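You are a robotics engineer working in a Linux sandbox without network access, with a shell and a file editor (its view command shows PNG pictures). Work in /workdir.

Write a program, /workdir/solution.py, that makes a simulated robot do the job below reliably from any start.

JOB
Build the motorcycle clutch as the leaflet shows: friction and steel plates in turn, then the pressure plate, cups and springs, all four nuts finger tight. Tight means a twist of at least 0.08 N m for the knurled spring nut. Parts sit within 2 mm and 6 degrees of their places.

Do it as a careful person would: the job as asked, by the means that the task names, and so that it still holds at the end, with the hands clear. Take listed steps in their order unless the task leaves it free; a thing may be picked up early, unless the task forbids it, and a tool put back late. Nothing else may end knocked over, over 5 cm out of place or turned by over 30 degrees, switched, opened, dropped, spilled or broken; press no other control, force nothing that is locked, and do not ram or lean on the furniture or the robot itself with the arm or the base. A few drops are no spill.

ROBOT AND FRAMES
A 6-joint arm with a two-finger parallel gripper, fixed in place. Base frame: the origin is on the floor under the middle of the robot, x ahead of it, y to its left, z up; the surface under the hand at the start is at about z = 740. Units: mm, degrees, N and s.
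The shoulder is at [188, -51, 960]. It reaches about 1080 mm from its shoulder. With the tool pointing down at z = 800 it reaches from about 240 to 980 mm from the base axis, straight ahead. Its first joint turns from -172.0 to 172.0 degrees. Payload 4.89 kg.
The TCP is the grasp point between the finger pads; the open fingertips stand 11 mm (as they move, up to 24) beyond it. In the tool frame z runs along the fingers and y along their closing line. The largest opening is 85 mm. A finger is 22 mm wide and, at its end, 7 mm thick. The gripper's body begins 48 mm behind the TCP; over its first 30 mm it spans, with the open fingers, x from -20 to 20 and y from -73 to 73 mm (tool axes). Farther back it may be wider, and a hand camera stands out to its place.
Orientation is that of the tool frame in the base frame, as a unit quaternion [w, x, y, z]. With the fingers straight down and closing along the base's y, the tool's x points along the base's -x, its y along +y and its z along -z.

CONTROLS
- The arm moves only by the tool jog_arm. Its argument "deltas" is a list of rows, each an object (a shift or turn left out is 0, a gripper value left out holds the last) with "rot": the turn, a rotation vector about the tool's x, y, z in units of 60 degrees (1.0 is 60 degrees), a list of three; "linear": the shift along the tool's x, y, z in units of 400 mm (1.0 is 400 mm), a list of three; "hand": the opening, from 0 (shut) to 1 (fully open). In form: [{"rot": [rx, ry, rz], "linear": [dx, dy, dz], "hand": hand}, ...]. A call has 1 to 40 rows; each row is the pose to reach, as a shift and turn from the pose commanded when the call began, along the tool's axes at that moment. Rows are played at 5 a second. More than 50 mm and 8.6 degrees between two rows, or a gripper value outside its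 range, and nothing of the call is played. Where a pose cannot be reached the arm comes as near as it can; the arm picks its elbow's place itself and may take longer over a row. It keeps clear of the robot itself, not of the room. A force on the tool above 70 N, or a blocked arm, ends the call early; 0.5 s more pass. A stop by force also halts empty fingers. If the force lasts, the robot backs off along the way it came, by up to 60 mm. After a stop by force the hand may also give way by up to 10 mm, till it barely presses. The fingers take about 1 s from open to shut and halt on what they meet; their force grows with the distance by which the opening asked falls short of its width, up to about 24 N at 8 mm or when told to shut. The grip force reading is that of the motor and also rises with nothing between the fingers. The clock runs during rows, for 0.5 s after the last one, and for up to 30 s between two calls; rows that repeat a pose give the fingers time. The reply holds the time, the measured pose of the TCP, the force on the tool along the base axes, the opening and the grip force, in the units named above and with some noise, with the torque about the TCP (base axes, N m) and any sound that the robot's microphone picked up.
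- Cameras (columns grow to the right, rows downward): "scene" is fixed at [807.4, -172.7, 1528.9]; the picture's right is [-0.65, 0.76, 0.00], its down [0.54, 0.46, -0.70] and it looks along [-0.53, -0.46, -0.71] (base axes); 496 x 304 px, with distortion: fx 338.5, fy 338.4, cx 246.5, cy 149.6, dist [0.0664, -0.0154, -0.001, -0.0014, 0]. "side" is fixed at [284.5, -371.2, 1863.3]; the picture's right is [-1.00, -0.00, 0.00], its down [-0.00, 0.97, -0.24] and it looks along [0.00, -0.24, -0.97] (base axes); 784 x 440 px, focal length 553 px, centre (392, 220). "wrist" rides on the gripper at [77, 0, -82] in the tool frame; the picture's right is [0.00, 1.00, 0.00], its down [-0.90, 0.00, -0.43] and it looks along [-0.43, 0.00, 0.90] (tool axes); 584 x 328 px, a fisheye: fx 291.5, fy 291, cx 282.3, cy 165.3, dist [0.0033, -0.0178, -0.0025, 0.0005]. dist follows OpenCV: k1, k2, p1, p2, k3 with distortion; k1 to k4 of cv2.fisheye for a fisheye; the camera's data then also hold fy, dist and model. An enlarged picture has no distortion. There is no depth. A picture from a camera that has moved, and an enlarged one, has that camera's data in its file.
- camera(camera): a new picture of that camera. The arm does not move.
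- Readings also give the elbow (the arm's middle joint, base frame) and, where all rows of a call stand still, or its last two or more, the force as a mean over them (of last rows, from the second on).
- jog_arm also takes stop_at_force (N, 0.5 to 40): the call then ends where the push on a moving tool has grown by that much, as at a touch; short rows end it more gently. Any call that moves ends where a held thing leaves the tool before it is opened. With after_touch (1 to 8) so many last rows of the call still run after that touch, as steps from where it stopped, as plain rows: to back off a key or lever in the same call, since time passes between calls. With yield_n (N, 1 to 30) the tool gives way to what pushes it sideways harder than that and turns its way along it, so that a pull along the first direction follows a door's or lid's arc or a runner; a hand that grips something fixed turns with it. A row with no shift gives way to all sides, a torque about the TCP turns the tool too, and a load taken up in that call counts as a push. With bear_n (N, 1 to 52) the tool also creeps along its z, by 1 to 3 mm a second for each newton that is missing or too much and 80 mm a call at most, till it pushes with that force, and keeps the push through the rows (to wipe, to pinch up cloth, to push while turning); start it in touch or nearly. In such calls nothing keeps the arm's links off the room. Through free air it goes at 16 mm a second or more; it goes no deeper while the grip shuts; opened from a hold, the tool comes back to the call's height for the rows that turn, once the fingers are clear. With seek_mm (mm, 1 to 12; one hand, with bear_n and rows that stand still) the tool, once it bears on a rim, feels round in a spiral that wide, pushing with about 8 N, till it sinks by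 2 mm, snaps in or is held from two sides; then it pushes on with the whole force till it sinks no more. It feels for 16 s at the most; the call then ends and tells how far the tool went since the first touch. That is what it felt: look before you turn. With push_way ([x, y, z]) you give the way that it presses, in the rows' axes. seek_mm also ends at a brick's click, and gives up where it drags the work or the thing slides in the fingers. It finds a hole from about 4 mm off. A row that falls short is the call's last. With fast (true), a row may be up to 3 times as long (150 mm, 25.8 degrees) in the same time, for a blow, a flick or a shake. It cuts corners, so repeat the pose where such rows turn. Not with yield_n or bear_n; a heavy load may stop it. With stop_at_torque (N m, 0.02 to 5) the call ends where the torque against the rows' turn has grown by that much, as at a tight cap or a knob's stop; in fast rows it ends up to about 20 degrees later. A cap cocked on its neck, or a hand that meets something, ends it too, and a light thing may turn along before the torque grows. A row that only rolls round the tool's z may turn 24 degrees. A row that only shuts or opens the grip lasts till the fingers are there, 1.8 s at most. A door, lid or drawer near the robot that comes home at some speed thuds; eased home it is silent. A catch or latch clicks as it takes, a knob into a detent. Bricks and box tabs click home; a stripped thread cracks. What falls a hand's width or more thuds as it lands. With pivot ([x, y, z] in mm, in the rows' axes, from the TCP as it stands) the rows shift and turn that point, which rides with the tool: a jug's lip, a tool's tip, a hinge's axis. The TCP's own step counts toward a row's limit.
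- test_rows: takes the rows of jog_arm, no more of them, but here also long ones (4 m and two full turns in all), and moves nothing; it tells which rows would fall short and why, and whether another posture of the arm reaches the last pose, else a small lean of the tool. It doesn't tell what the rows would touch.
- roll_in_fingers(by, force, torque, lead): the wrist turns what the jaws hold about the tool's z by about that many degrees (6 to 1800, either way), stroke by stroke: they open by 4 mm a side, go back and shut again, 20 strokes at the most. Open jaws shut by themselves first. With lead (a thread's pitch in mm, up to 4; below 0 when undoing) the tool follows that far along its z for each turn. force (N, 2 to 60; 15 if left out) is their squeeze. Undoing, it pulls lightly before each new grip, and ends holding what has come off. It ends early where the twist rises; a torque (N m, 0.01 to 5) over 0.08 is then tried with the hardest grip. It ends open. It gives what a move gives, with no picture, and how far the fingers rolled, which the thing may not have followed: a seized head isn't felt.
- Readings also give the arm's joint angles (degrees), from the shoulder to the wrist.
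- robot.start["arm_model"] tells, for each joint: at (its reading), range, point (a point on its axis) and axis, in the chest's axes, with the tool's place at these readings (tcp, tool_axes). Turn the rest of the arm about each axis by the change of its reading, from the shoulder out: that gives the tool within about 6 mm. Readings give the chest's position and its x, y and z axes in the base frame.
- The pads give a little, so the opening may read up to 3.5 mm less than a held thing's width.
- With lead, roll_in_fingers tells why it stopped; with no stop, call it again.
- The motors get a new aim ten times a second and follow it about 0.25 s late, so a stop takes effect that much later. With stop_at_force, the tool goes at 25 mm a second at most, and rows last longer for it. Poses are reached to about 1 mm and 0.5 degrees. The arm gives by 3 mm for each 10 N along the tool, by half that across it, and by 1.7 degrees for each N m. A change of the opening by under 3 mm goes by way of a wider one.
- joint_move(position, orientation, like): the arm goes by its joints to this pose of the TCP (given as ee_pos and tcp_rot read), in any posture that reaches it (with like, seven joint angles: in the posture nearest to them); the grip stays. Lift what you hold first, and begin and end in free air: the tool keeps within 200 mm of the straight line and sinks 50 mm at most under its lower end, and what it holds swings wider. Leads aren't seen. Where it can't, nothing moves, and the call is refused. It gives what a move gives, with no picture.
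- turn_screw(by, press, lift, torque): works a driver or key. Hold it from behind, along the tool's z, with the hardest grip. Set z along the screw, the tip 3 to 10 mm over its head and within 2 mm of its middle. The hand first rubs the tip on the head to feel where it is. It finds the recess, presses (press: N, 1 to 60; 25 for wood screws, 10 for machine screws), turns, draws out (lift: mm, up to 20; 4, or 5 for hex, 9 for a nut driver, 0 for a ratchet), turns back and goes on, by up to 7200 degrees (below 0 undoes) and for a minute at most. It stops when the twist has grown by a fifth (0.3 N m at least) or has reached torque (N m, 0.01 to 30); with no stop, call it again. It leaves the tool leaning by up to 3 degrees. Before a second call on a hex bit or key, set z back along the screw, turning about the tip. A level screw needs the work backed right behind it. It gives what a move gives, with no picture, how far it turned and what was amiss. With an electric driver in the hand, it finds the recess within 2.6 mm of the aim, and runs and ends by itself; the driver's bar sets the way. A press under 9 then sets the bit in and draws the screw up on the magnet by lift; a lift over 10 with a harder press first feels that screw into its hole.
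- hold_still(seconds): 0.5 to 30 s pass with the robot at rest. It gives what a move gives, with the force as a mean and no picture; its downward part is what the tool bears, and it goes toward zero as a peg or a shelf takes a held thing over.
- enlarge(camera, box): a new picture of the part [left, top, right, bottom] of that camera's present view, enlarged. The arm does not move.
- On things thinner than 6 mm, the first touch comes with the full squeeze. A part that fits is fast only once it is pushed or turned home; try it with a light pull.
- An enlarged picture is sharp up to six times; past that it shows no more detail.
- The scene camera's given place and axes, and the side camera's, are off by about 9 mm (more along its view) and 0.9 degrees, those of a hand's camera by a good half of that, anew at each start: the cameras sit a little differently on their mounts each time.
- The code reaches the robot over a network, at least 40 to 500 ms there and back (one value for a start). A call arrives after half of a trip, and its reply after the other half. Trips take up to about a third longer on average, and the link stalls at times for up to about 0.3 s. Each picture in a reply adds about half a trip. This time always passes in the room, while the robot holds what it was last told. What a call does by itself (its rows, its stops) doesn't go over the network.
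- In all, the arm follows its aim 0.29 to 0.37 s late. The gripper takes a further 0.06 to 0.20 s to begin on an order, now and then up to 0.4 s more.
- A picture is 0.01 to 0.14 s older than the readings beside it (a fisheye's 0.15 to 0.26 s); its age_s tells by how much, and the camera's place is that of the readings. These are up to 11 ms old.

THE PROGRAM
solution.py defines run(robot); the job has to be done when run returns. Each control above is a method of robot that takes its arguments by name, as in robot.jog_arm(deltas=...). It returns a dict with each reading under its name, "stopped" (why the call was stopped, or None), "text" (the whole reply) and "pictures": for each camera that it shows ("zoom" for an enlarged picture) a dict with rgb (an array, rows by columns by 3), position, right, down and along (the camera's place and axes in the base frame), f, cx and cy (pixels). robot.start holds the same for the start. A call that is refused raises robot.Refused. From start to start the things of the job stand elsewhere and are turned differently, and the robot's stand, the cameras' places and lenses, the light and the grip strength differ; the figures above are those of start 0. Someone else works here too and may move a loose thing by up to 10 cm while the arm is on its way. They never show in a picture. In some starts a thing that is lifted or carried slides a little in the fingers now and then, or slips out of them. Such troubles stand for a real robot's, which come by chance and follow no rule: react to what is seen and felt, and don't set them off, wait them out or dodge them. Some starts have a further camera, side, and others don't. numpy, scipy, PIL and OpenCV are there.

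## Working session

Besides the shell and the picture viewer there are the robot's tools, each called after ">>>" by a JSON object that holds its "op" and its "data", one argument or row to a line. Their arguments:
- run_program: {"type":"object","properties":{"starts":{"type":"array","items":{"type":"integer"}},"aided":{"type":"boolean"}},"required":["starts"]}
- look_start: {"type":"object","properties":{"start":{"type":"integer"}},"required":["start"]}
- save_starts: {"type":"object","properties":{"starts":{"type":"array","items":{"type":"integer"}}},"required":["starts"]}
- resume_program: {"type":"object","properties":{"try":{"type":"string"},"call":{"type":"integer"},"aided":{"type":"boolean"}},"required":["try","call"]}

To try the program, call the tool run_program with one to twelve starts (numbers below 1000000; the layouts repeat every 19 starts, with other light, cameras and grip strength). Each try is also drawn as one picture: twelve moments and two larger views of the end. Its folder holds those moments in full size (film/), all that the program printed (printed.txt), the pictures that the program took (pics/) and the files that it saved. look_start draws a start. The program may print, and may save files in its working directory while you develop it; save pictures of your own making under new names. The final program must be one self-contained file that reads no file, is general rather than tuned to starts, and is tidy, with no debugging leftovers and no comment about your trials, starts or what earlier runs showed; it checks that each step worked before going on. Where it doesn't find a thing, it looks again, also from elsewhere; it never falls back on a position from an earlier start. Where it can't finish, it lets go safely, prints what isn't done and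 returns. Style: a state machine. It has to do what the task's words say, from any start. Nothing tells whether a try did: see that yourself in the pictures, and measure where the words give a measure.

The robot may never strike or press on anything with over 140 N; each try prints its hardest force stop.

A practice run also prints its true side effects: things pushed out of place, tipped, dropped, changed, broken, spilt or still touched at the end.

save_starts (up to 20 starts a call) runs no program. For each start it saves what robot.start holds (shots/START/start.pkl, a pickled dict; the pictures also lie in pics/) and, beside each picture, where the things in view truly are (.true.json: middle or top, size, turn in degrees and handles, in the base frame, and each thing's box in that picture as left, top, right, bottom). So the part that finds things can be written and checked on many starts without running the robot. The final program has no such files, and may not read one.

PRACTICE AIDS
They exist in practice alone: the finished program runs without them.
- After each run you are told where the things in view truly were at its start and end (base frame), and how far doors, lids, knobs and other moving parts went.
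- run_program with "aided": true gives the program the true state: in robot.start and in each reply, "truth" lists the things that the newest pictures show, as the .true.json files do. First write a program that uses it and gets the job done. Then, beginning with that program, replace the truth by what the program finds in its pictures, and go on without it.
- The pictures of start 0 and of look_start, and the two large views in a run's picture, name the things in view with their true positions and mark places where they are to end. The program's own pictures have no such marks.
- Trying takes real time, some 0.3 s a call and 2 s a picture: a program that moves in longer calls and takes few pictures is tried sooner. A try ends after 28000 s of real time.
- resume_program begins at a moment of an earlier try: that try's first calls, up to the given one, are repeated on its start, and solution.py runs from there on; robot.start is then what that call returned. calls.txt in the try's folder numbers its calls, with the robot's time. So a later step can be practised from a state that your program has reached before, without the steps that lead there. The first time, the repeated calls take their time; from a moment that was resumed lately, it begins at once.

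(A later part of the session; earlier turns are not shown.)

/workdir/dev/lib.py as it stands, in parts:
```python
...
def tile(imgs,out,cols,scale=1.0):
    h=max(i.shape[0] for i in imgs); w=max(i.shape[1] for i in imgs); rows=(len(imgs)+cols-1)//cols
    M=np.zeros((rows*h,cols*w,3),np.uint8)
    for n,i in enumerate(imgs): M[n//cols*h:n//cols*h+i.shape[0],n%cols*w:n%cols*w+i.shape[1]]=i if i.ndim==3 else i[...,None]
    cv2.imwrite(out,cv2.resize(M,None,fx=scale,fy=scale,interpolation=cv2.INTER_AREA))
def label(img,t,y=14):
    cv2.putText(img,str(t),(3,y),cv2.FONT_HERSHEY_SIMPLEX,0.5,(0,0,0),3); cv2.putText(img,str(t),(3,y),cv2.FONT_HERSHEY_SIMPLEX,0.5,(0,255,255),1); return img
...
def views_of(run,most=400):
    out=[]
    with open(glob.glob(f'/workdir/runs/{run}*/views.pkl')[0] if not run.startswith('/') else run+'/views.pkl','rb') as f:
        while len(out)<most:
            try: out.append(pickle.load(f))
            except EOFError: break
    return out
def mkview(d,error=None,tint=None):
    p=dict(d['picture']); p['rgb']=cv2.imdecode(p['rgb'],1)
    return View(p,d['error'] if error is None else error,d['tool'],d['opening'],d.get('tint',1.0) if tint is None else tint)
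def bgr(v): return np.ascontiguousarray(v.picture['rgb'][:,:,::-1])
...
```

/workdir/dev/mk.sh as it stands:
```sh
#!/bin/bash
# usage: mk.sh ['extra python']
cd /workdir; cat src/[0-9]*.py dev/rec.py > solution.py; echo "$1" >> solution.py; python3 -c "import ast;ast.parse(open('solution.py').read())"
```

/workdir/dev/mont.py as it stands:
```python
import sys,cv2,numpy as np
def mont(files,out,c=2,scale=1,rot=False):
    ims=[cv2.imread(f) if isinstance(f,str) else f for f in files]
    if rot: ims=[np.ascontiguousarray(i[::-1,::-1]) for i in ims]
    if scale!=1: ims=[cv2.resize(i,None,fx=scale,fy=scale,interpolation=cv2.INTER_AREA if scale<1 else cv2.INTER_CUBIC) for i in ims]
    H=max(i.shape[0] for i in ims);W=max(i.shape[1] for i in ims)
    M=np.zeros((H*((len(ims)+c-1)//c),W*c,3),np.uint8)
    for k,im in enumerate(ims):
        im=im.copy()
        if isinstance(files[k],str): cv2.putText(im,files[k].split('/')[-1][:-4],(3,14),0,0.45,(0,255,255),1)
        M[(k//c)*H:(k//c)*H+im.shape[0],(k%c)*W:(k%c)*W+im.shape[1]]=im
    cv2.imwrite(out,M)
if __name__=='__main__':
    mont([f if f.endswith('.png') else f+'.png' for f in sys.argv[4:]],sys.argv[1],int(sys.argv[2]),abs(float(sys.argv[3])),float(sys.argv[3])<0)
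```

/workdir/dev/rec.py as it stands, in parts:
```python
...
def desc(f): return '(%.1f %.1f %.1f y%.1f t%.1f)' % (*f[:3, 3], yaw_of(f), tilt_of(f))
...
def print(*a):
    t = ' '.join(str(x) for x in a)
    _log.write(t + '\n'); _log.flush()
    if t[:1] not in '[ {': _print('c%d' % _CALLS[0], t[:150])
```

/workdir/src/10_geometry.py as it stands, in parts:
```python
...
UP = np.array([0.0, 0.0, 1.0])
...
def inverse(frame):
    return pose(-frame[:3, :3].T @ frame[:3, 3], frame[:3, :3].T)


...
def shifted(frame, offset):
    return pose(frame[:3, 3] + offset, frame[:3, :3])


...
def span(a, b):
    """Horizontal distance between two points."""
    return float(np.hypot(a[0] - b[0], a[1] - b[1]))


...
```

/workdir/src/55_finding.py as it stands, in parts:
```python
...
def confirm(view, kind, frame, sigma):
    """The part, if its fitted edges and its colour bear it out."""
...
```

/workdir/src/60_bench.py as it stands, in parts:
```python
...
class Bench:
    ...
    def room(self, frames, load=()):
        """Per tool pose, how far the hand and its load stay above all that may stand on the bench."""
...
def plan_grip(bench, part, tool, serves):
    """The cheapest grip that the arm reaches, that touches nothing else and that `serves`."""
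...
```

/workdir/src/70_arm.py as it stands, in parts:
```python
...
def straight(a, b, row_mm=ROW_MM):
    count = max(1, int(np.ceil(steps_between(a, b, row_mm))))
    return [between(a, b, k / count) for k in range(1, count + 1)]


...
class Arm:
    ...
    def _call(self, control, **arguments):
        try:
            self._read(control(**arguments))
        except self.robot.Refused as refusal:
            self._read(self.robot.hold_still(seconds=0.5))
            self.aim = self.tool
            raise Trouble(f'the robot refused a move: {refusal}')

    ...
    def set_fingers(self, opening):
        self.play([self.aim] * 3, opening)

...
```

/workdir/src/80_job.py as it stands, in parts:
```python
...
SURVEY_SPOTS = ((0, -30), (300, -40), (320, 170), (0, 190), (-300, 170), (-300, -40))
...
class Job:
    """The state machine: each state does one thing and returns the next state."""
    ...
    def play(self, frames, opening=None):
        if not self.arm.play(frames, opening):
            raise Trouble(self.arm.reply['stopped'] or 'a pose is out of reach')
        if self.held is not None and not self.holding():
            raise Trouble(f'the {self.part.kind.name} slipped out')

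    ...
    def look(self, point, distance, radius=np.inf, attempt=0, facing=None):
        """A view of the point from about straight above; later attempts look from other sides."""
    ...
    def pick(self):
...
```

>>> {"op": "run_program", "data": {
  "starts": [0,12,14,15,17,18],
  "aided": true
}}

```text
start 0: the program ran to its end; ended at 1393 s after 470 calls; force stops 0; side effects: none; picture: runs/019_start0/film.png
truly, at the start (base frame, mm): friction plate middle [395.0, -577.0, 755.0], turned 180.0 degrees; steel clutch plate middle [15.0, -577.0, 754.0], turned -177.0 degrees; friction plate middle [395.0, -747.0, 755.0], turned 176.0 degrees; steel clutch plate middle [15.0, -747.0, 754.0], turned 178.0 degrees; friction plate middle [587.0, -557.0, 753.0], turned -171.0 degrees; steel clutch plate middle [-156.0, -577.0, 754.0], turned -179.0 degrees; friction plate middle [565.0, -747.0, 755.0], turned 177.0 degrees; pressure plate middle [-200.0, -563.0, 766.0], turned 27.0 degrees; spring cup middle [294.0, -615.0, 750.0], turned -92.0 degrees; clutch spring middle [213.0, -861.0, 755.0], turned -89.0 degrees; spring cup middle [192.0, -635.0, 750.0], turned -116.0 degrees; clutch spring middle [157.0, -494.0, 755.0], turned -16.0 degrees; spring cup middle [162.0, -566.0, 750.0], turned -167.0 degrees; clutch spring middle [242.0, -633.0, 755.0], turned 75.0 degrees; spring cup middle [133.0, -621.0, 750.0], turned -135.0 degrees; clutch spring middle [178.0, -846.0, 755.0], turned -35.0 degrees
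truly, at the end (base frame, mm): friction plate middle [205.0, -740.0, 780.0], turned 180.0 degrees; steel clutch plate middle [205.0, -741.0, 784.0], turned 180.0 degrees; friction plate middle [205.0, -740.0, 774.0], turned -180.0 degrees; steel clutch plate middle [204.0, -740.0, 777.0], turned 180.0 degrees; friction plate middle [205.0, -740.0, 793.0], turned 135.0 degrees; steel clutch plate middle [205.0, -740.0, 790.0], turned -180.0 degrees; friction plate middle [205.0, -739.0, 787.0], turned -180.0 degrees; pressure plate middle [205.0, -740.0, 806.0], turned 90.0 degrees; spring cup middle [253.0, -729.0, 809.0], turned 23.0 degrees; clutch spring middle [213.0, -861.0, 755.0], turned -89.0 degrees; spring cup middle [183.0, -718.0, 791.0], turned -118.0 degrees; clutch spring middle [157.0, -494.0, 755.0], turned -16.0 degrees; spring cup middle [162.0, -566.0, 750.0], turned -167.0 degrees; clutch spring middle [242.0, -633.0, 755.0], turned 75.0 degrees; spring cup middle [115.0, -577.0, 750.0], turned -136.0 degrees; clutch spring middle [178.0, -846.0, 755.0], turned -35.0 degrees
c222 DROP #5 pressure plate at (-333.7 165.8 48.5 y19.0 t1.3)
c222 carry: slipped (forced)
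c321 DROP #7 pressure plate at (-192.3 95.6 76.7 y19.1 t0.2)
c321 carry: slipped (forced)
c390 DROP #8 cup at (-21.9 22.2 96.7 y-0.0 t0.0)
c390 carry: slipped (forced)
c425 pick: the fingers hold 0.1 mm, not a cup
c440 DROP #9 cup at (21.8 -21.8 96.6 y-0.0 t0.0)
c440 carry: slipped (forced)
c444 inspect: no grip fits the cup
c446 inspect: no grip fits the cup
c448 inspect: no grip fits the cup
c450 inspect: no grip fits the cup
c452 inspect: no grip fits the cup
c454 inspect: no grip fits the cup
c456 inspect: no grip fits the cup
c458 inspect: no grip fits the cup
c460 inspect: no grip fits the cup
c462 inspect: no grip fits the cup
c464 inspect: no grip fits the cup
c466 inspect: no grip fits the cup
c468 inspect: no grip fits the cup
c470 not done: cup, cup, cup, spring, spring, spring, spring, nut, nut, nut, nut
c470 END t1392 seated 9 cpu 952 wall 2280

start 12: the program ran to its end; ended at 2096 s after 702 calls; force stops 0; side effects: none; picture: runs/019_start12/film.png
truly, at the start (base frame, mm): friction plate middle [495.0, -577.0, 755.0], turned 180.0 degrees; steel clutch plate middle [115.0, -577.0, 754.0], turned -177.0 degrees; friction plate middle [495.0, -747.0, 755.0], turned 176.0 degrees; steel clutch plate middle [115.0, -747.0, 754.0], turned 178.0 degrees; friction plate middle [681.0, -580.0, 755.0], turned -177.0 degrees; steel clutch plate middle [-45.0, -583.0, 754.0], turned 178.0 degrees; friction plate middle [665.0, -747.0, 755.0], turned 177.0 degrees; pressure plate middle [162.0, -818.0, 762.0], turned 139.0 degrees; spring cup middle [281.0, -639.0, 750.0], turned 56.0 degrees; clutch spring middle [299.0, -568.0, 755.0], turned 129.0 degrees; spring cup middle [332.0, -631.0, 750.0], turned 162.0 degrees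; clutch spring middle [222.0, -681.0, 755.0], turned -144.0 degrees; spring cup middle [364.0, -491.0, 750.0], turned 159.0 degrees; clutch spring middle [380.0, -646.0, 755.0], turned -94.0 degrees; spring cup middle [216.0, -526.0, 750.0], turned -130.0 degrees; clutch spring middle [212.0, -606.0, 755.0], turned 96.0 degrees
truly, at the end (base frame, mm): friction plate middle [305.0, -740.0, 780.0], turned 180.0 degrees; steel clutch plate middle [305.0, -741.0, 777.0], turned -180.0 degrees; friction plate middle [305.0, -740.0, 774.0], turned -180.0 degrees; steel clutch plate middle [305.0, -740.0, 784.0], turned -180.0 degrees; friction plate middle [305.0, -740.0, 793.0], turned 135.0 degrees; steel clutch plate middle [304.0, -740.0, 790.0], turned -180.0 degrees; friction plate middle [305.0, -739.0, 787.0], turned -180.0 degrees; pressure plate middle [305.0, -740.0, 806.0], turned 90.0 degrees; spring cup middle [283.0, -718.0, 791.0], turned 75.0 degrees; clutch spring middle [299.0, -568.0, 755.0], turned 129.0 degrees; spring cup middle [327.0, -718.0, 791.0], turned 156.0 degrees; clutch spring middle [222.0, -681.0, 755.0], turned -144.0 degrees; spring cup middle [283.0, -762.0, 791.0], turned 145.0 degrees; clutch spring middle [380.0, -646.0, 755.0], turned -94.0 degrees; spring cup middle [220.0, -527.0, 752.0], turned -124.0 degrees; clutch spring middle [212.0, -606.0, 755.0], turned 96.0 degrees
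c252 DROP #5 steel plate at (-190.0 -6.7 81.8 y43.2 t0.5)
c252 carry: slipped (forced)
c295 DROP #6 friction plate at (279.1 93.6 106.9 y1.9 t0.2)
c295 carry: slipped (forced)
c391 DROP #8 cup at (-21.9 21.7 99.1 y15.0 t0.0)
c391 carry: slipped (forced)
c434 DROP #9 cup at (21.9 21.9 96.9 y-0.0 t0.0)
c434 carry: slipped (forced)
c497 DROP #10 cup at (-79.6 171.4 87.5 y0.0 t0.2)
c497 carry: slipped (forced)
c515 pick: the cup is not where it was
c563 inspect: no grip fits the cup
c583 pick: the cup is not where it was
c702 not done: cup, spring, spring, spring, spring, nut, nut, nut, nut
c702 END t2096 seated 11 cpu 1168 wall 2926

start 14: the program ran to its end; ended at 1434 s after 611 calls; force stops 0; side effects: none; picture: runs/019_start14/film.png
truly, at the start (base frame, mm): friction plate middle [495.0, -477.0, 755.0], turned 180.0 degrees; steel clutch plate middle [115.0, -477.0, 754.0], turned -177.0 degrees; friction plate middle [495.0, -647.0, 755.0], turned 176.0 degrees; steel clutch plate middle [115.0, -647.0, 754.0], turned 178.0 degrees; friction plate middle [688.0, -473.0, 755.0], turned -171.0 degrees; steel clutch plate middle [-55.0, -477.0, 754.0], turned -179.0 degrees; friction plate middle [665.0, -647.0, 755.0], turned 177.0 degrees; pressure plate middle [108.0, -504.0, 766.0], turned 158.0 degrees; spring cup middle [263.0, -760.0, 750.0], turned -46.0 degrees; clutch spring middle [386.0, -416.0, 755.0], turned 106.0 degrees; spring cup middle [232.0, -428.0, 750.0], turned 65.0 degrees; clutch spring middle [393.0, -520.0, 755.0], turned 4.0 degrees; spring cup middle [380.0, -738.0, 750.0], turned -34.0 degrees; clutch spring middle [338.0, -388.0, 755.0], turned 64.0 degrees; spring cup middle [256.0, -511.0, 750.0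], turned -138.0 degrees; clutch spring middle [384.0, -478.0, 755.0], turned 70.0 degrees
truly, at the end (base frame, mm): friction plate middle [305.0, -641.0, 780.0], turned 180.0 degrees; steel clutch plate middle [305.0, -640.0, 784.0], turned -180.0 degrees; friction plate middle [305.0, -641.0, 774.0], turned 180.0 degrees; steel clutch plate middle [305.0, -640.0, 777.0], turned 179.0 degrees; friction plate middle [305.0, -640.0, 793.0], turned 135.0 degrees; steel clutch plate middle [305.0, -641.0, 790.0], turned -180.0 degrees; friction plate middle [305.0, -640.0, 787.0], turned 135.0 degrees; pressure plate middle [305.0, -640.0, 806.0], turned 90.0 degrees; spring cup middle [327.0, -662.0, 791.0], turned -5.0 degrees; clutch spring middle [386.0, -416.0, 755.0], turned 106.0 degrees; spring cup middle [327.0, -619.0, 791.0], turned 62.0 degrees; clutch spring middle [344.0, -636.0, 807.0], turned -34.0 degrees; spring cup middle [283.0, -662.0, 791.0], turned -63.0 degrees; clutch spring middle [338.0, -388.0, 755.0], turned 64.0 degrees; spring cup middle [283.0, -618.0, 791.0], turned -139.0 degrees; clutch spring middle [384.0, -478.0, 755.0], turned 70.0 degrees
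c25 calibrate: the views of the basket disagree
c100 DROP #1 steel plate at (-15.9 -2.5 101.4 y44.8 t0.0)
c100 carry: slipped (forced)
c238 DROP #4 friction plate at (90.4 -15.8 106.5 y44.1 t2.0)
c238 carry: slipped (forced)
c437 DROP #9 cup at (22.0 -22.1 98.9 y-0.0 t0.0)
c437 carry: slipped (forced)
c515 DROP #11 cup at (22.0 -22.1 96.8 y45.0 t0.0)
c515 carry: slipped (forced)
c529 DROP #12 spring at (21.9 -21.6 96.9 y-0.0 t0.0)
c529 carry: slipped (forced)
c609 a spring is nowhere to be found
c611 not done: spring, spring, spring, spring, nut, nut, nut, nut
c611 END t1434 seated 12 cpu 592 wall 1882

start 15: the program ran to its end; ended at 847 s after 534 calls; force stops 0; side effects: none; picture: runs/019_start15/film.png
truly, at the start (base frame, mm): friction plate middle [395.0, -577.0, 755.0], turned 180.0 degrees; steel clutch plate middle [15.0, -577.0, 754.0], turned -177.0 degrees; friction plate middle [395.0, -747.0, 755.0], turned 176.0 degrees; steel clutch plate middle [15.0, -747.0, 754.0], turned 178.0 degrees; friction plate middle [581.0, -581.0, 755.0], turned -176.0 degrees; steel clutch plate middle [-156.0, -576.0, 754.0], turned -178.0 degrees; friction plate middle [565.0, -747.0, 755.0], turned 177.0 degrees; pressure plate middle [-149.0, -659.0, 766.0], turned -97.0 degrees; spring cup middle [144.0, -650.0, 750.0], turned 149.0 degrees; clutch spring middle [152.0, -841.0, 755.0], turned -118.0 degrees; spring cup middle [210.0, -638.0, 750.0], turned -87.0 degrees; clutch spring middle [280.0, -642.0, 755.0], turned 139.0 degrees; spring cup middle [282.0, -827.0, 750.0], turned -119.0 degrees; clutch spring middle [112.0, -743.0, 755.0], turned -55.0 degrees; spring cup middle [189.0, -502.0, 750.0], turned -166.0 degrees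; clutch spring middle [211.0, -840.0, 755.0], turned 66.0 degrees
truly, at the end (base frame, mm): friction plate middle [205.0, -740.0, 780.0], turned 135.0 degrees; steel clutch plate middle [205.0, -740.0, 784.0], turned 180.0 degrees; friction plate middle [205.0, -740.0, 774.0], turned 180.0 degrees; steel clutch plate middle [205.0, -740.0, 777.0], turned -180.0 degrees; friction plate middle [205.0, -740.0, 793.0], turned 180.0 degrees; steel clutch plate middle [205.0, -741.0, 790.0], turned -180.0 degrees; friction plate middle [205.0, -740.0, 787.0], turned -180.0 degrees; pressure plate middle [15.0, -577.0, 764.0], turned -87.0 degrees; spring cup middle [144.0, -650.0, 750.0], turned 149.0 degrees; clutch spring middle [152.0, -841.0, 755.0], turned -118.0 degrees; spring cup middle [210.0, -638.0, 750.0], turned -87.0 degrees; clutch spring middle [280.0, -642.0, 755.0], turned 139.0 degrees; spring cup middle [282.0, -827.0, 750.0], turned -119.0 degrees; clutch spring middle [112.0, -743.0, 755.0], turned -55.0 degrees; spring cup middle [189.0, -502.0, 750.0], turned -166.0 degrees; clutch spring middle [211.0, -840.0, 755.0], turned 66.0 degrees
c108 DROP #2 friction plate at (-0.0 -0.0 101.2 y-0.0 t0.0)
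c108 carry: slipped (forced)
c228 carry: stopped in row 7: the held thing left the tool; the commanded pose is now the measured one
c291 carry: the pressure plate slipped out
c534 not done: pressure plate, cup, cup, cup, cup, spring, spring, spring, spring, nut, nut, nut, nut
c534 END t847 seated 7 cpu 171 wall 951

start 17: the program ran to its end; ended at 814 s after 395 calls; force stops 0; side effects: none; picture: runs/019_start17/film.png
truly, at the start (base frame, mm): friction plate middle [345.0, -577.0, 755.0], turned 180.0 degrees; steel clutch plate middle [-36.0, -578.0, 754.0], turned -177.0 degrees; friction plate middle [345.0, -747.0, 755.0], turned 176.0 degrees; steel clutch plate middle [-35.0, -747.0, 754.0], turned 178.0 degrees; friction plate middle [533.0, -585.0, 755.0], turned -179.0 degrees; steel clutch plate middle [-205.0, -577.0, 754.0], turned -179.0 degrees; friction plate middle [515.0, -747.0, 755.0], turned 177.0 degrees; pressure plate middle [-61.0, -615.0, 766.0], turned 14.0 degrees; spring cup middle [61.0, -780.0, 750.0], turned 2.0 degrees; clutch spring middle [245.0, -753.0, 755.0], turned 7.0 degrees; spring cup middle [199.0, -626.0, 750.0], turned -107.0 degrees; clutch spring middle [225.0, -846.0, 755.0], turned -138.0 degrees; spring cup middle [84.0, -616.0, 750.0], turned 6.0 degrees; clutch spring middle [66.0, -572.0, 755.0], turned 149.0 degrees; spring cup middle [84.0, -515.0, 750.0], turned -120.0 degrees; clutch spring middle [69.0, -828.0, 755.0], turned 141.0 degrees
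truly, at the end (base frame, mm): friction plate middle [155.0, -740.0, 780.0], turned -180.0 degrees; steel clutch plate middle [155.0, -741.0, 784.0], turned -180.0 degrees; friction plate middle [156.0, -740.0, 774.0], turned 180.0 degrees; steel clutch plate middle [155.0, -740.0, 777.0], turned -180.0 degrees; friction plate middle [155.0, -740.0, 793.0], turned -180.0 degrees; steel clutch plate middle [155.0, -740.0, 790.0], turned 0.0 degrees; friction plate middle [155.0, -739.0, 787.0], turned -180.0 degrees; pressure plate middle [155.0, -740.0, 806.0], turned 90.0 degrees; spring cup middle [133.0, -762.0, 791.0], turned 13.0 degrees; clutch spring middle [245.0, -753.0, 755.0], turned 7.0 degrees; spring cup middle [177.0, -718.0, 791.0], turned -108.0 degrees; clutch spring middle [225.0, -846.0, 755.0], turned -138.0 degrees; spring cup middle [118.0, -549.0, 751.0], turned 152.0 degrees; clutch spring middle [66.0, -572.0, 755.0], turned 149.0 degrees; spring cup middle [91.0, -515.0, 752.0], turned 165.0 degrees; clutch spring middle [69.0, -828.0, 755.0], turned 141.0 degrees
c120 carry: stopped in row 16: the held thing left the tool; the commanded pose is now the measured one
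c132 carry: stopped in row 8: the held thing left the tool; the commanded pose is now the measured one
c308 DROP #9 cup at (-37.9 50.1 100.5 y-0.0 t0.9)
c308 carry: slipped (forced)
c316 inspect: no grip fits the cup
c359 DROP #10 cup at (-56.2 156.4 103.9 y-4.2 t0.2)
c359 carry: slipped (forced)
c377 set_aside: no room to let go
c378 carry: no room to let go
c379 carry: no room to let go
c380 carry: no room to let go
c381 carry: no room to let go
c382 carry: no room to let go
c383 carry: no room to let go
c384 carry: no room to let go
c385 carry: no room to let go
c386 carry: no room to let go
c387 carry: no room to let go
c388 carry: no room to let go
c389 carry: no room to let go
c395 not done: cup, cup, spring, spring, spring, spring, nut, nut, nut, nut
c395 END t814 seated 10 cpu 215 wall 927

start 18: the program ran to its end; ended at 1901 s after 579 calls; force stops 0; side effects: none; picture: runs/019_start18/film.png
truly, at the start (base frame, mm): friction plate middle [495.0, -527.0, 755.0], turned -180.0 degrees; steel clutch plate middle [118.0, -527.0, 754.0], turned -175.0 degrees; friction plate middle [495.0, -697.0, 755.0], turned 176.0 degrees; steel clutch plate middle [115.0, -697.0, 754.0], turned 178.0 degrees; friction plate middle [684.0, -506.0, 753.0], turned 179.0 degrees; steel clutch plate middle [-59.0, -525.0, 754.0], turned 178.0 degrees; friction plate middle [665.0, -697.0, 755.0], turned 177.0 degrees; pressure plate middle [65.0, -522.0, 766.0], turned 97.0 degrees; spring cup middle [238.0, -422.0, 750.0], turned -104.0 degrees; clutch spring middle [398.0, -480.0, 755.0], turned 26.0 degrees; spring cup middle [346.0, -794.0, 750.0], turned -16.0 degrees; clutch spring middle [269.0, -528.0, 755.0], turned 63.0 degrees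; spring cup middle [296.0, -591.0, 750.0], turned 122.0 degrees; clutch spring middle [264.0, -490.0, 755.0], turned 10.0 degrees; spring cup middle [245.0, -576.0, 750.0], turned -84.0 degrees; clutch spring middle [361.0, -489.0, 755.0], turned 145.0 degrees
truly, at the end (base frame, mm): friction plate middle [305.0, -690.0, 780.0], turned 180.0 degrees; steel clutch plate middle [305.0, -690.0, 784.0], turned -180.0 degrees; friction plate middle [305.0, -690.0, 774.0], turned 135.0 degrees; steel clutch plate middle [305.0, -690.0, 777.0], turned -180.0 degrees; friction plate middle [305.0, -690.0, 793.0], turned 135.0 degrees; steel clutch plate middle [305.0, -690.0, 790.0], turned -180.0 degrees; friction plate middle [305.0, -690.0, 787.0], turned -180.0 degrees; pressure plate middle [305.0, -690.0, 806.0], turned 180.0 degrees; spring cup middle [218.0, -483.0, 752.0], turned -93.0 degrees; clutch spring middle [398.0, -480.0, 755.0], turned 26.0 degrees; spring cup middle [326.0, -712.0, 791.0], turned 8.0 degrees; clutch spring middle [269.0, -528.0, 755.0], turned 63.0 degrees; spring cup middle [288.0, -655.0, 811.0], turned 159.0 degrees; clutch spring middle [264.0, -490.0, 755.0], turned 10.0 degrees; spring cup middle [326.0, -668.0, 791.0], turned -79.0 degrees; clutch spring middle [361.0, -489.0, 755.0], turned 145.0 degrees
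c51 DROP #0 friction plate at (44.2 12.6 101.8 y44.0 t0.7)
c51 carry: slipped (forced)
c116 DROP #2 friction plate at (159.3 129.7 90.4 y0.1 t0.1)
c116 carry: slipped (forced)
c299 DROP #7 pressure plate at (-0.0 -0.0 94.0 y180.0 t0.0)
c299 carry: slipped (forced)
c359 DROP #8 cup at (-22.0 22.0 96.8 y15.0 t0.0)
c359 carry: slipped (forced)
c385 inspect: no grip fits the cup
c451 DROP #10 cup at (-47.4 175.0 83.5 y0.1 t3.9)
c451 carry: slipped (forced)
c475 pick: the fingers hold 0.1 mm, not a cup
c531 inspect: no grip fits the cup
c579 not done: cup, cup, spring, spring, spring, spring, nut, nut, nut, nut
c579 END t1901 seated 10 cpu 1116 wall 2754
```

```bash
cd /workdir; f() { grep -v -E "^    fit|lowered|release|\] (recover|carry|insert|check|set_aside) *$" runs/019_start$1/log.txt | sed -n "/$2/,\$p" | head -$3 | cut -c1-190; }; echo == 0; f 0 "DROP #8" 36; echo == 12;  f 12 "DROP #10" 50; echo == 15; f 15 "pressure plate slipped" 14
```

```text
== 0
DROP #8 cup at (-21.9 22.2 96.7 y-0.0 t0.0)
carry: slipped (forced)
[c390 t799] search 
   sits cup (-1.2 -1.0 -2.8 y0.0 t0.2) a0.22 c0.21
   sits cup (-1.5 0.0 -3.7 y-0.0 t0.3) a0.27 c0.32
   sits cup (-0.4 -0.3 0.9 y0.0 t0.1) a0.14 c0.20
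   sits cup (0.2 -0.1 1.4 y0.0 t0.1) a0.27 c0.19
   fallen [('(-17.3 50.0 59.7 y-0.0 t0.1)', np.float64(0.8))]
[c392 t801] inspect #8 cup (-17.3 50.0 59.7 y-0.0 t0.1)
[c394 t831] pick lean 0 sq 1 open 38.0 low 0
   sits cup (-0.2 -0.2 0.9 y-0.0 t0.2) a0.76 c0.91
[c417 t875] inspect #9 cup (-72.1 119.0 0.0 y-0.0 t0.1)
[c419 t878] pick lean 0 sq 1 open 38.0 low 0
pick: the fingers hold 0.1 mm, not a cup
[c426 t897] inspect #9 cup (89.2 125.5 0.0 y-0.0 t0.0)
[c429 t901] pick lean 0 sq 1 open 38.0 low 0
DROP #9 cup at (21.8 -21.8 96.6 y-0.0 t0.0)
carry: slipped (forced)
[c440 t928] search 
   sits cup (-1.3 0.0 -5.5 y0.0 t0.2) a0.30 c0.29
   sits cup (0.3 -1.1 1.7 y0.0 t0.1) a0.24 c0.38
   sits cup (0.4 -0.2 1.7 y-0.0 t0.0) a0.24 c0.17
   fallen [('(47.1 11.0 79.8 y71.4 t178.6)', np.float64(0.24))]
[c442 t930] inspect #9 cup (47.1 11.0 79.8 y71.4 t178.6)
inspect: no grip fits the cup
[c444 t963] inspect #9 cup (47.0 11.1 79.8 y79.7 t178.5)
inspect: no grip fits the cup
[c446 t995] inspect #9 cup (47.1 11.1 79.8 y89.8 t178.4)
inspect: no grip fits the cup
[c448 t1028] inspect #9 cup (46.9 11.0 79.7 y90.4 t178.3)
inspect: no grip fits the cup
[c450 t1062] inspect #9 cup (47.5 11.2 79.7 y88.6 t178.2)
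inspect: no grip fits the cup
[c452 t1095] inspect #9 cup (47.5 11.2 79.7 y88.6 t178.2)
inspect: no grip fits the cup
[c454 t1128] inspect #9 cup (47.5 11.3 79.7 y86.5 t178.2)
== 12
DROP #10 cup at (-79.6 171.4 87.5 y0.0 t0.2)
carry: slipped (forced)
[c497 t826] search 
   fallen [('(-153.2 303.2 10.7 y-146.2 t88.0)', np.float64(0.36)), ('(-183.1 276.5 10.4 y36.5 t88.1)', np.float64(0.36))]
[c499 t828] inspect #10 cup (-153.2 303.2 10.7 y-146.2 t88.0)
[c501 t853] search 
   fallen []
[c503 t859] search 
   fallen [('(-3.4 369.9 9.7 y179.1 t84.8)', np.float64(0.39)), ('(-127.2 343.1 10.4 y48.9 t87.4)', np.float64(0.33)), ('(-105.1 374.4 10.7 y-146.2 t82.2)', np.float64(0.32)), ('(-68.1 302.4
[c505 t888] inspect #10 cup (-3.4 369.9 9.7 y179.1 t84.8)
[c507 t910] search 
   fallen []
[c509 t917] search 
   fallen [('(-100.7 -0.4 10.1 y179.9 t87.0)', np.float64(0.2)), ('(-100.7 19.7 10.1 y-180.0 t87.0)', np.float64(0.2)), ('(-100.7 60.2 10.3 y179.8 t86.9)', np.float64(0.18))]
[c511 t933] inspect #10 cup (-100.7 -0.4 10.1 y179.9 t87.0)
[c513 t961] pick lean 42 sq 0 open 38.0 low 0
pick: the cup is not where it was
[c515 t968] inspect #10 cup (59.3 249.2 0.0 y0.0 t0.1)
[c518 t972] pick lean 0 sq 1 open 38.0 low 0
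   sits cup (-0.3 0.0 0.8 y-0.0 t0.2) a0.80 c1.00
[c549 t1020] inspect #11 cup (-100.4 -0.3 10.1 y180.0 t87.2)
[c551 t1022] search 
   fallen []
[c553 t1026] search 
   fallen []
[c555 t1046] search 
   sits cup (0.5 -1.0 2.7 y-0.0 t0.2) a0.19 c0.50
   fallen []
[c557 t1066] search 
   fallen []
[c559 t1088] search 
   fallen [('(-194.9 -221.7 10.2 y5.0 t86.3)', np.float64(0.22))]
[c561 t1104] inspect #11 cup (-194.9 -221.7 10.2 y5.0 t86.3)
inspect: no grip fits the cup
[c563 t1115] inspect #11 cup (-195.3 -222.1 10.2 y5.0 t86.6)
[c565 t1119] search 
   fallen [('(-121.7 -183.9 10.7 y-91.4 t79.9)', np.float64(0.3)), ('(-184.6 -221.3 10.0 y3.5 t86.8)', np.float64(0.28)), ('(-91.7 -184.8 10.1 y-93.9 t80.9)', np.float64(0.26)), ('(-195.2 -3
[c567 t1123] inspect #11 cup (-121.7 -183.9 10.7 y-91.4 t79.9)
[c569 t1139] search 
   fallen [('(-183.1 -225.6 10.2 y6.6 t85.0)', np.float64(0.38)), ('(-195.1 -216.8 10.2 y4.6 t86.6)', np.float64(0.21)), ('(-191.8 -259.2 10.4 y4.9 t86.4)', np.float64(0.2))]
[c571 t1143] inspect #11 cup (-183.1 -225.6 10.2 y6.6 t85.0)
[c573 t1157] search 
   fallen [('(-38.1 -34.9 69.7 y-156.0 t84.3)', np.float64(0.21))]
[c575 t1161] inspect #11 cup (-38.1 -34.9 69.7 y-156.0 t84.3)
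[c577 t1185] search 
   fallen [('(-100.2 90.8 10.3 y179.6 t87.3)', np.float64(0.17))]
[c579 t1189] inspect #11 cup (-100.2 90.8 10.3 y179.6 t87.3)
[c581 t1214] pick lean 42 sq 0 open 38.0 low 0
pick: the cup is not where it was
[c583 t1220] inspect #11 cup (-100.4 90.8 10.3 y179.6 t87.3)
== 15
carry: the pressure plate slipped out
[c291 t496] search 
[c293 t498] inspect #7 pressure plate (-206.2 153.1 12.7 y-0.3 t0.2)
[c295 t502] pick lean 10 sq 0 open 30.7 low 0
[c309 t524] inspect #7 pressure plate (-189.8 163.4 13.2 y93.0 t0.3)
[c312 t527] pick lean 10 sq 0 open 30.7 low 0
[c332 t556] inspect #7 pressure plate (-189.8 163.4 13.2 y93.0 t0.3)
[c335 t559] pick lean 10 sq 0 open 30.7 low 0
[c350 t582] inspect #7 pressure plate (-189.8 163.4 13.2 y93.0 t0.3)
[c353 t585] pick lean 10 sq 0 open 30.7 low 0
[c367 t607] inspect #7 pressure plate (-189.8 163.4 13.2 y93.0 t0.3)
[c370 t610] pick lean 10 sq 0 open 30.7 low 0
[c384 t632] inspect #7 pressure plate (-189.8 163.4 13.2 y93.0 t0.3)
[c387 t635] pick lean 10 sq 0 open 30.7 low 0
```

```bash
cd /workdir/dev; python3 - <<'E'
from lib import *
ims=[]
for s in (0,12,14,17,18):
    D=views_of('019_start%d'%s)
    for i,d in enumerate(D):
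        if d['tag']=='search' and D[i-1]['tag']!='search' and D[i-1]['tag'] in('pick','carry','insert') and d['state']['part']['kind'] in('cup','spring','nut'):
            ims.append(label(bgr(mkview(d)).copy(),'s%d v%d'%(s,d['n'])))
print(len(ims)); tile(ims,'../v/a.png',4,0.7)
E
```

```text
12
```

View /workdir/v/a.png

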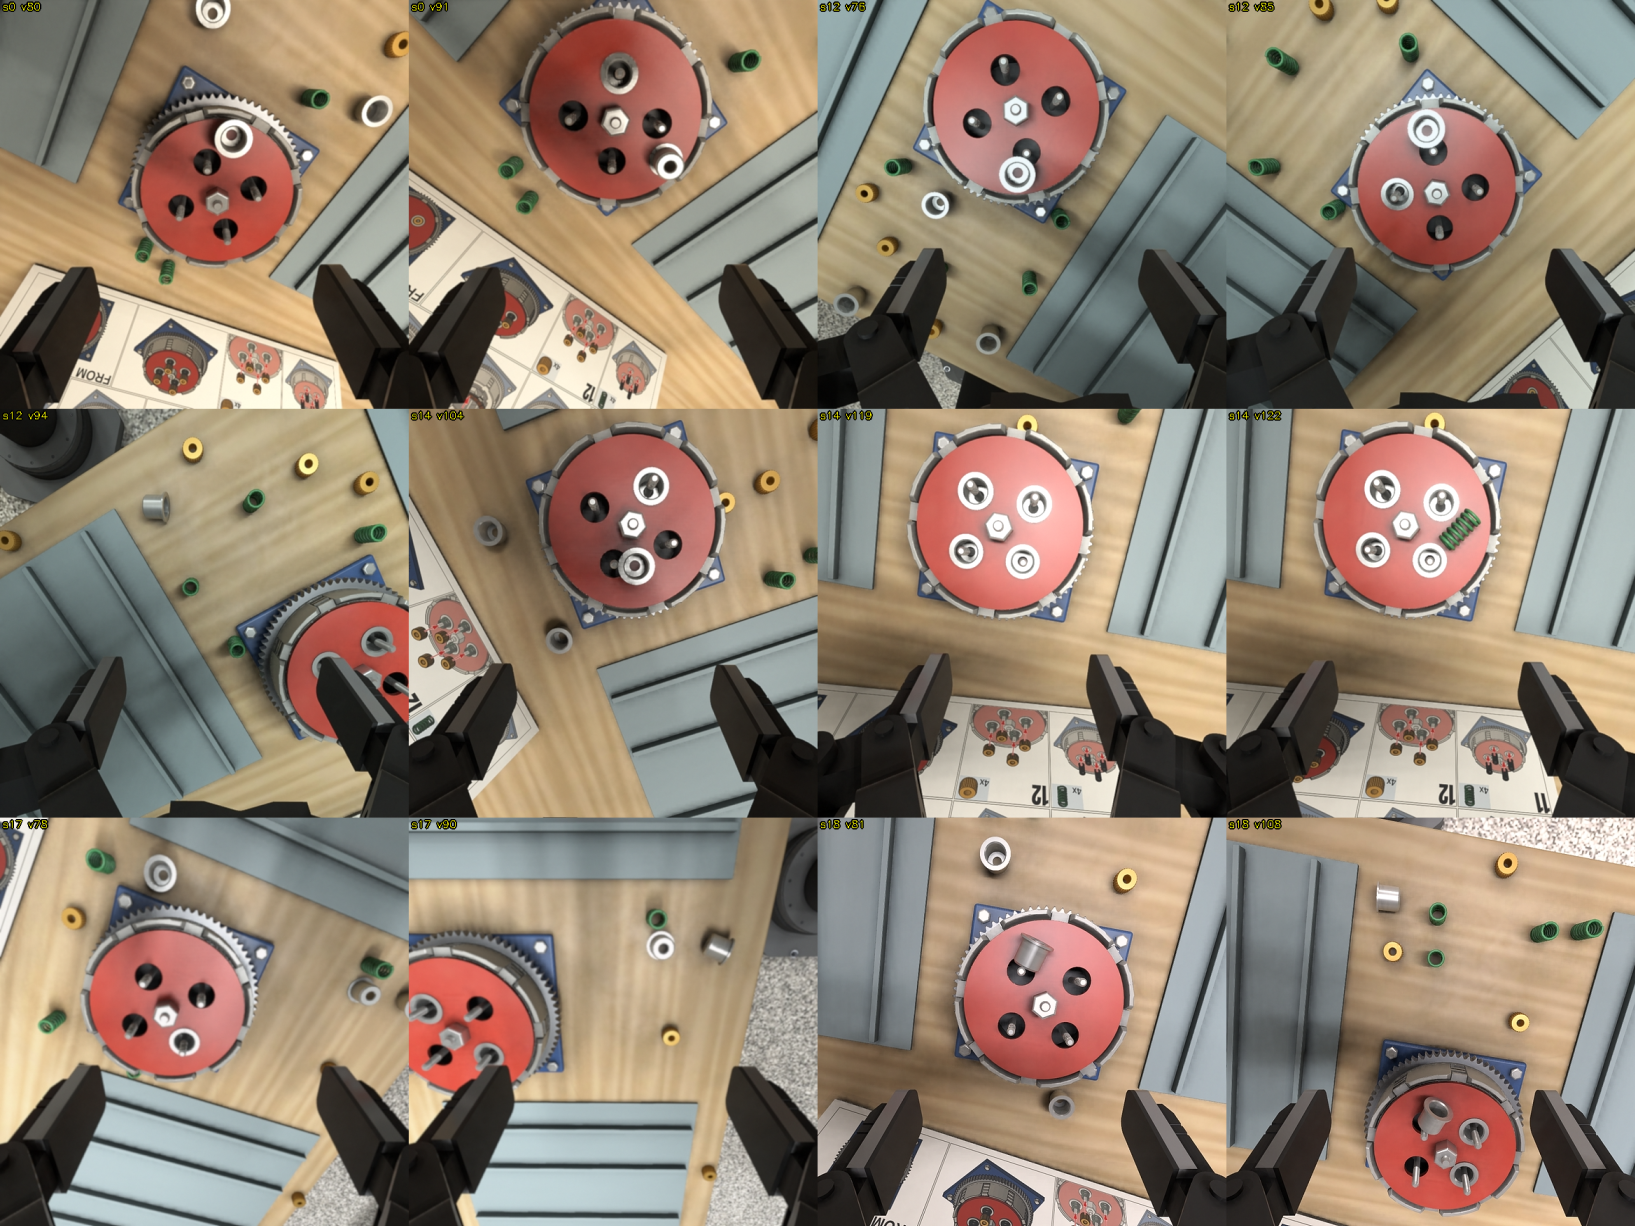

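```bash
cd /workdir; f() { grep -v -E "^    fit (find|loc)|sits|release|\] (recover|insert|check) *$" runs/019_start$1/log.txt | sed -n "/$2/,\$p" | head -$3 | cut -c1-150; }; echo == 17; f 17 "DROP #9" 50 | grep -v "^\[c3[89]"; echo == 18;  f 18 "DROP #10" 36; grep -B3 -A3 "calibrate:" runs/019_start14/log.txt; grep -B6 "hold 0.1" runs/019_start0/log.txt
```

```text
== 17
DROP #9 cup at (-37.9 50.1 100.5 y-0.0 t0.9)
carry: slipped (forced)
[c308 t557] search 
   fallen []
[c310 t559] search 
   fallen []
[c312 t588] search 
   fallen [('(-141.3 -142.0 10.1 y-7.9 t87.1)', np.float64(0.18))]
[c314 t618] inspect #9 cup (-141.3 -142.0 10.1 y-7.9 t87.1)
inspect: no grip fits the cup
[c316 t642] inspect #9 cup (-94.2 -40.3 0.0 y-0.0 t0.1)
[c318 t648] pick lean 0 sq 1 open 38.0 low 0
    fit pick v83 d [-0.17  0.47  0.38] [-0.2 -0.3  0. ] a0.90
[c323 t660] carry 
    fit see_held v84 d [ 0.01  0.26 -0.12] [-0.2  0.1  0. ] a0.91
    fit see_held v85 d [-0.02  0.06 -0.02] [-0.1 -0.1  0. ] a0.94
   lowered True [ 0.6   0.32 -0.29] [ 0.7  0.1 -0.4]
    fit see_held v86 d [-0.2  -0.07  0.05] [ 0.2 -0.3  0. ] a0.88
[c347 t694] inspect #10 cup (-70.3 224.6 0.0 y-0.0 t0.1)
[c349 t697] pick lean 0 sq 1 open 38.0 low 0
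    fit pick v89 d [ 0.16 -0.01  0.55] [ 0.1 -0.1 -0. ] a0.88
[c354 t709] carry 
DROP #10 cup at (-56.2 156.4 103.9 y-4.2 t0.2)
carry: slipped (forced)
[c359 t717] search 
[c361 t719] inspect #10 cup (-64.2 174.9 -0.0 y-0.0 t0.0)
[c363 t724] search 
   fallen [('(-64.1 176.1 20.1 y3.9 t178.3)', np.float64(0.34)), ('(-148.8 320.3 10.5 y-161.9 t89.2)', np.float64(0.33)), ('(-178.8 293.1 10.3 y31.2 t
[c365 t728] inspect #10 cup (-64.1 176.1 20.1 y3.9 t178.3)
[c367 t751] pick lean 45 sq 0 open 32.2 low 0
    fit pick v94 d [ 0.74  0.2  -0.24] [-0.   0.7 -0. ] a0.63
[c373 t765] carry 
    fit see_held v95 d [ 0.74 -0.02  0.73] [-0.1  2.3 -0.1] a0.77
    fit see_held v95 d [ 1.6   0.01 -1.01] [0.5 4.1 0.2] a0.93
    fit see_held v95 d [-2.31  0.12  5.73] [-0.7  3.2  0.4] a0.80
[c377 t772] set_aside 
set_aside: no room to let go
[c377 t772] carry 
carry: no room to let go
[c378 t775] carry 
carry: no room to let go
[c379 t776] carry 
carry: no room to let go
carry: no room to let go
carry: no room to let go
carry: no room to let go
== 18
DROP #10 cup at (-47.4 175.0 83.5 y0.1 t3.9)
carry: slipped (forced)
[c451 t966] search 
   fallen [('(-78.2 205.9 9.7 y-172.6 t78.9)', np.float64(0.19)), ('(-14.8 41.8 69.1 y-107.9 t82.4)', np.float64(0.16))]
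[c453 t968] inspect #10 cup (-78.2 205.9 9.7 y-172.6 t78.9)
[c455 t989] search 
   fallen []
[c457 t993] search 
   fallen [('(-73.1 288.2 8.2 y89.5 t78.3)', np.float64(0.48)), ('(-0.3 354.5 8.9 y179.7 t84.8)', np.float64(0.38)), ('(-122.1 325.8 10.8 y53.3 t87.5)
[c459 t1019] inspect #10 cup (-73.1 288.2 8.2 y89.5 t78.3)
[c461 t1038] search 
   fallen [('(-9.6 24.5 70.5 y165.3 t80.1)', np.float64(0.21))]
[c463 t1043] inspect #10 cup (-9.6 24.5 70.5 y165.3 t80.1)
[c465 t1064] search 
   fallen [('(-100.5 -31.5 10.1 y-179.8 t87.0)', np.float64(0.2)), ('(-100.5 -12.5 10.1 y-179.9 t87.0)', np.float64(0.19))]
[c467 t1068] inspect #10 cup (-100.5 -31.5 10.1 y-179.8 t87.0)
[c469 t1093] pick lean 42 sq 0 open 38.0 low 0
    fit pick v117 d [ 0.11 -0.49 -0.11] [-0.  -1.7 -0. ] a0.67
pick: the fingers hold 0.1 mm, not a cup
[c476 t1110] inspect #10 cup (-100.1 -32.7 10.0 y-179.8 t88.8)
[c479 t1114] search 
   fallen [('(-141.3 -55.0 10.4 y-90.1 t81.3)', np.float64(0.22)), ('(-100.1 -1.9 10.2 y180.0 t87.1)', np.float64(0.2)), ('(-172.3 -55.2 9.6 y-89.9 t8
[c481 t1118] inspect #10 cup (-141.3 -55.0 10.4 y-90.1 t81.3)
[c483 t1141] search 
   fallen [('(-96.3 50.2 10.1 y0.2 t83.2)', np.float64(0.19)), ('(-27.7 44.0 70.3 y-73.4 t89.4)', np.float64(0.15))]
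[c485 t1145] inspect #10 cup (-96.3 50.2 10.1 y0.2 t83.2)
[c487 t1171] search 
   fallen []
[c489 t1176] search 
   fallen [('(-205.9 -202.8 9.4 y-2.7 t85.9)', np.float64(0.48)), ('(-205.1 -188.1 9.7 y-3.5 t85.9)', np.float64(0.44)), ('(-140.1 -138.5 10.8 y-98.1 
[c491 t1205] inspect #10 cup (-205.9 -202.8 9.4 y-2.7 t85.9)
[c493 t1222] search 
   fallen [('(-217.6 -235.2 10.0 y-10.4 t85.3)', np.float64(0.45)), ('(-212.0 -203.8 10.0 y-9.1 t89.0)', np.float64(0.41)), ('(-222.1 -257.6 10.1 y-10
[c495 t1226] search 
   fallen [('(-206.3 -201.9 9.4 y-3.1 t86.0)', np.float64(0.52)), ('(-205.5 -188.8 10.0 y-3.7 t86.0)', np.float64(0.45)), ('(-204.1 -167.0 9.9 y-3.2 t
[c497 t1245] search 
[c0 t0] find_basket 
    fit locate_basket v0 d [-0.56 -0.23 -3.85] [ 0.4  0.1 -0.5] a0.95
[c3 t4] calibrate 
calibrate: the views of the basket disagree
[c25 t38] recover 
[c25 t38] find_basket 
    fit locate_basket v12 d [ 1.26  0.41 -3.92] [ 0.5  0.2 -0.3] a0.92
   release [-0.05 -0.23 14.74 -0.14  0.02 -0.01]
[c414 t872] check 
   sits cup (-0.2 -0.2 0.9 y-0.0 t0.2) a0.76 c0.91
[c417 t875] inspect #9 cup (-72.1 119.0 0.0 y-0.0 t0.1)
[c419 t878] pick lean 0 sq 1 open 38.0 low 0
    fit pick v88 d [0.02 0.02 0.39] [-0.1  0.1 -0. ] a0.82
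pick: the fingers hold 0.1 mm, not a cup
```

```bash
cd /workdir/dev; cat > inj3.py <<'E'
# data run: every small part is dropped on the way to the basket, and photographed
_rng = np.random.default_rng()
def _data(self):
    B, A = self.bench, self.arm
    todo = sorted([p for p in B.loose if isinstance(p.kind, Round)], key=lambda p: span(p.middle, B.at(0, 0)))
    for n, part in enumerate(todo):
        try:
            _TAG[0] = 'inspect'; self.part = part; self.held = None
            view = self.look(part.middle, 230)
            p = confirm(view, part.kind, part.frame, part.kind.sigma)
            if p is None: continue
            part.frame, part.view = p.frame, view
            self.grip = plan_grip(B, part, A.aim, lambda g: g.square)
            if self.grip is None: continue
            _TAG[0] = 'pick'; self.pick()
            h = (45, 90)[n % 2]; row = (42, 20)[n // 2 % 2]
            up = shifted(A.aim, h * UP); self.play(straight(A.aim, up, 20))
            way = B.at(_rng.choice([-130, 130]), _rng.uniform(60, 160)) - up[:3, 3]; way[2] = 0
            if span(part.middle, B.at(0, 140)) > 130: way = B.at(0, 150) - up[:3, 3]; way[2] = 0
            frames = straight(up, shifted(up, way), row); k = max(0, len(frames) // 2 - 1); back = inverse(A.aim); rows = []
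            if B.room(np.array(frames)).min() < -45: frames = [up] * 3; k = 0
            for i, f in enumerate(frames[:k + 3]):
                s = back @ f
                rows.append({'linear': (s[:3, 3] / 400).tolist(), 'rot': [0, 0, 0], 'hand': 0 if i < k else (self.grip.width + 4) / 85})
            A._call(A.robot.jog_arm, deltas=rows); A.aim = A.tool; A.set_fingers(self.grip.width + 4)
            at = (frames[min(k + 1, len(frames) - 1)] @ self.held); self.held = None; part.frame = at
            print('   DROP %s h%d row%d at %s' % (part.kind.name, h, row, desc(inverse(B.frame) @ at)))
            _TAG[0] = 'fall %d %d' % (h, row)
            spot = np.r_[at[:2, 3], B.z + 20]
            self.look(spot, 260); self.look(spot, 220, attempt=1)
        except Trouble as t:
            print('   trouble', t); self.held = None
    _TAG[0] = 'end'
    for x, y in SURVEY_SPOTS: self.look(B.at(x, y), 330)
Job.choose = _data
E
./mk.sh "$(cat inj3.py)"
```

```text
(no output)
```

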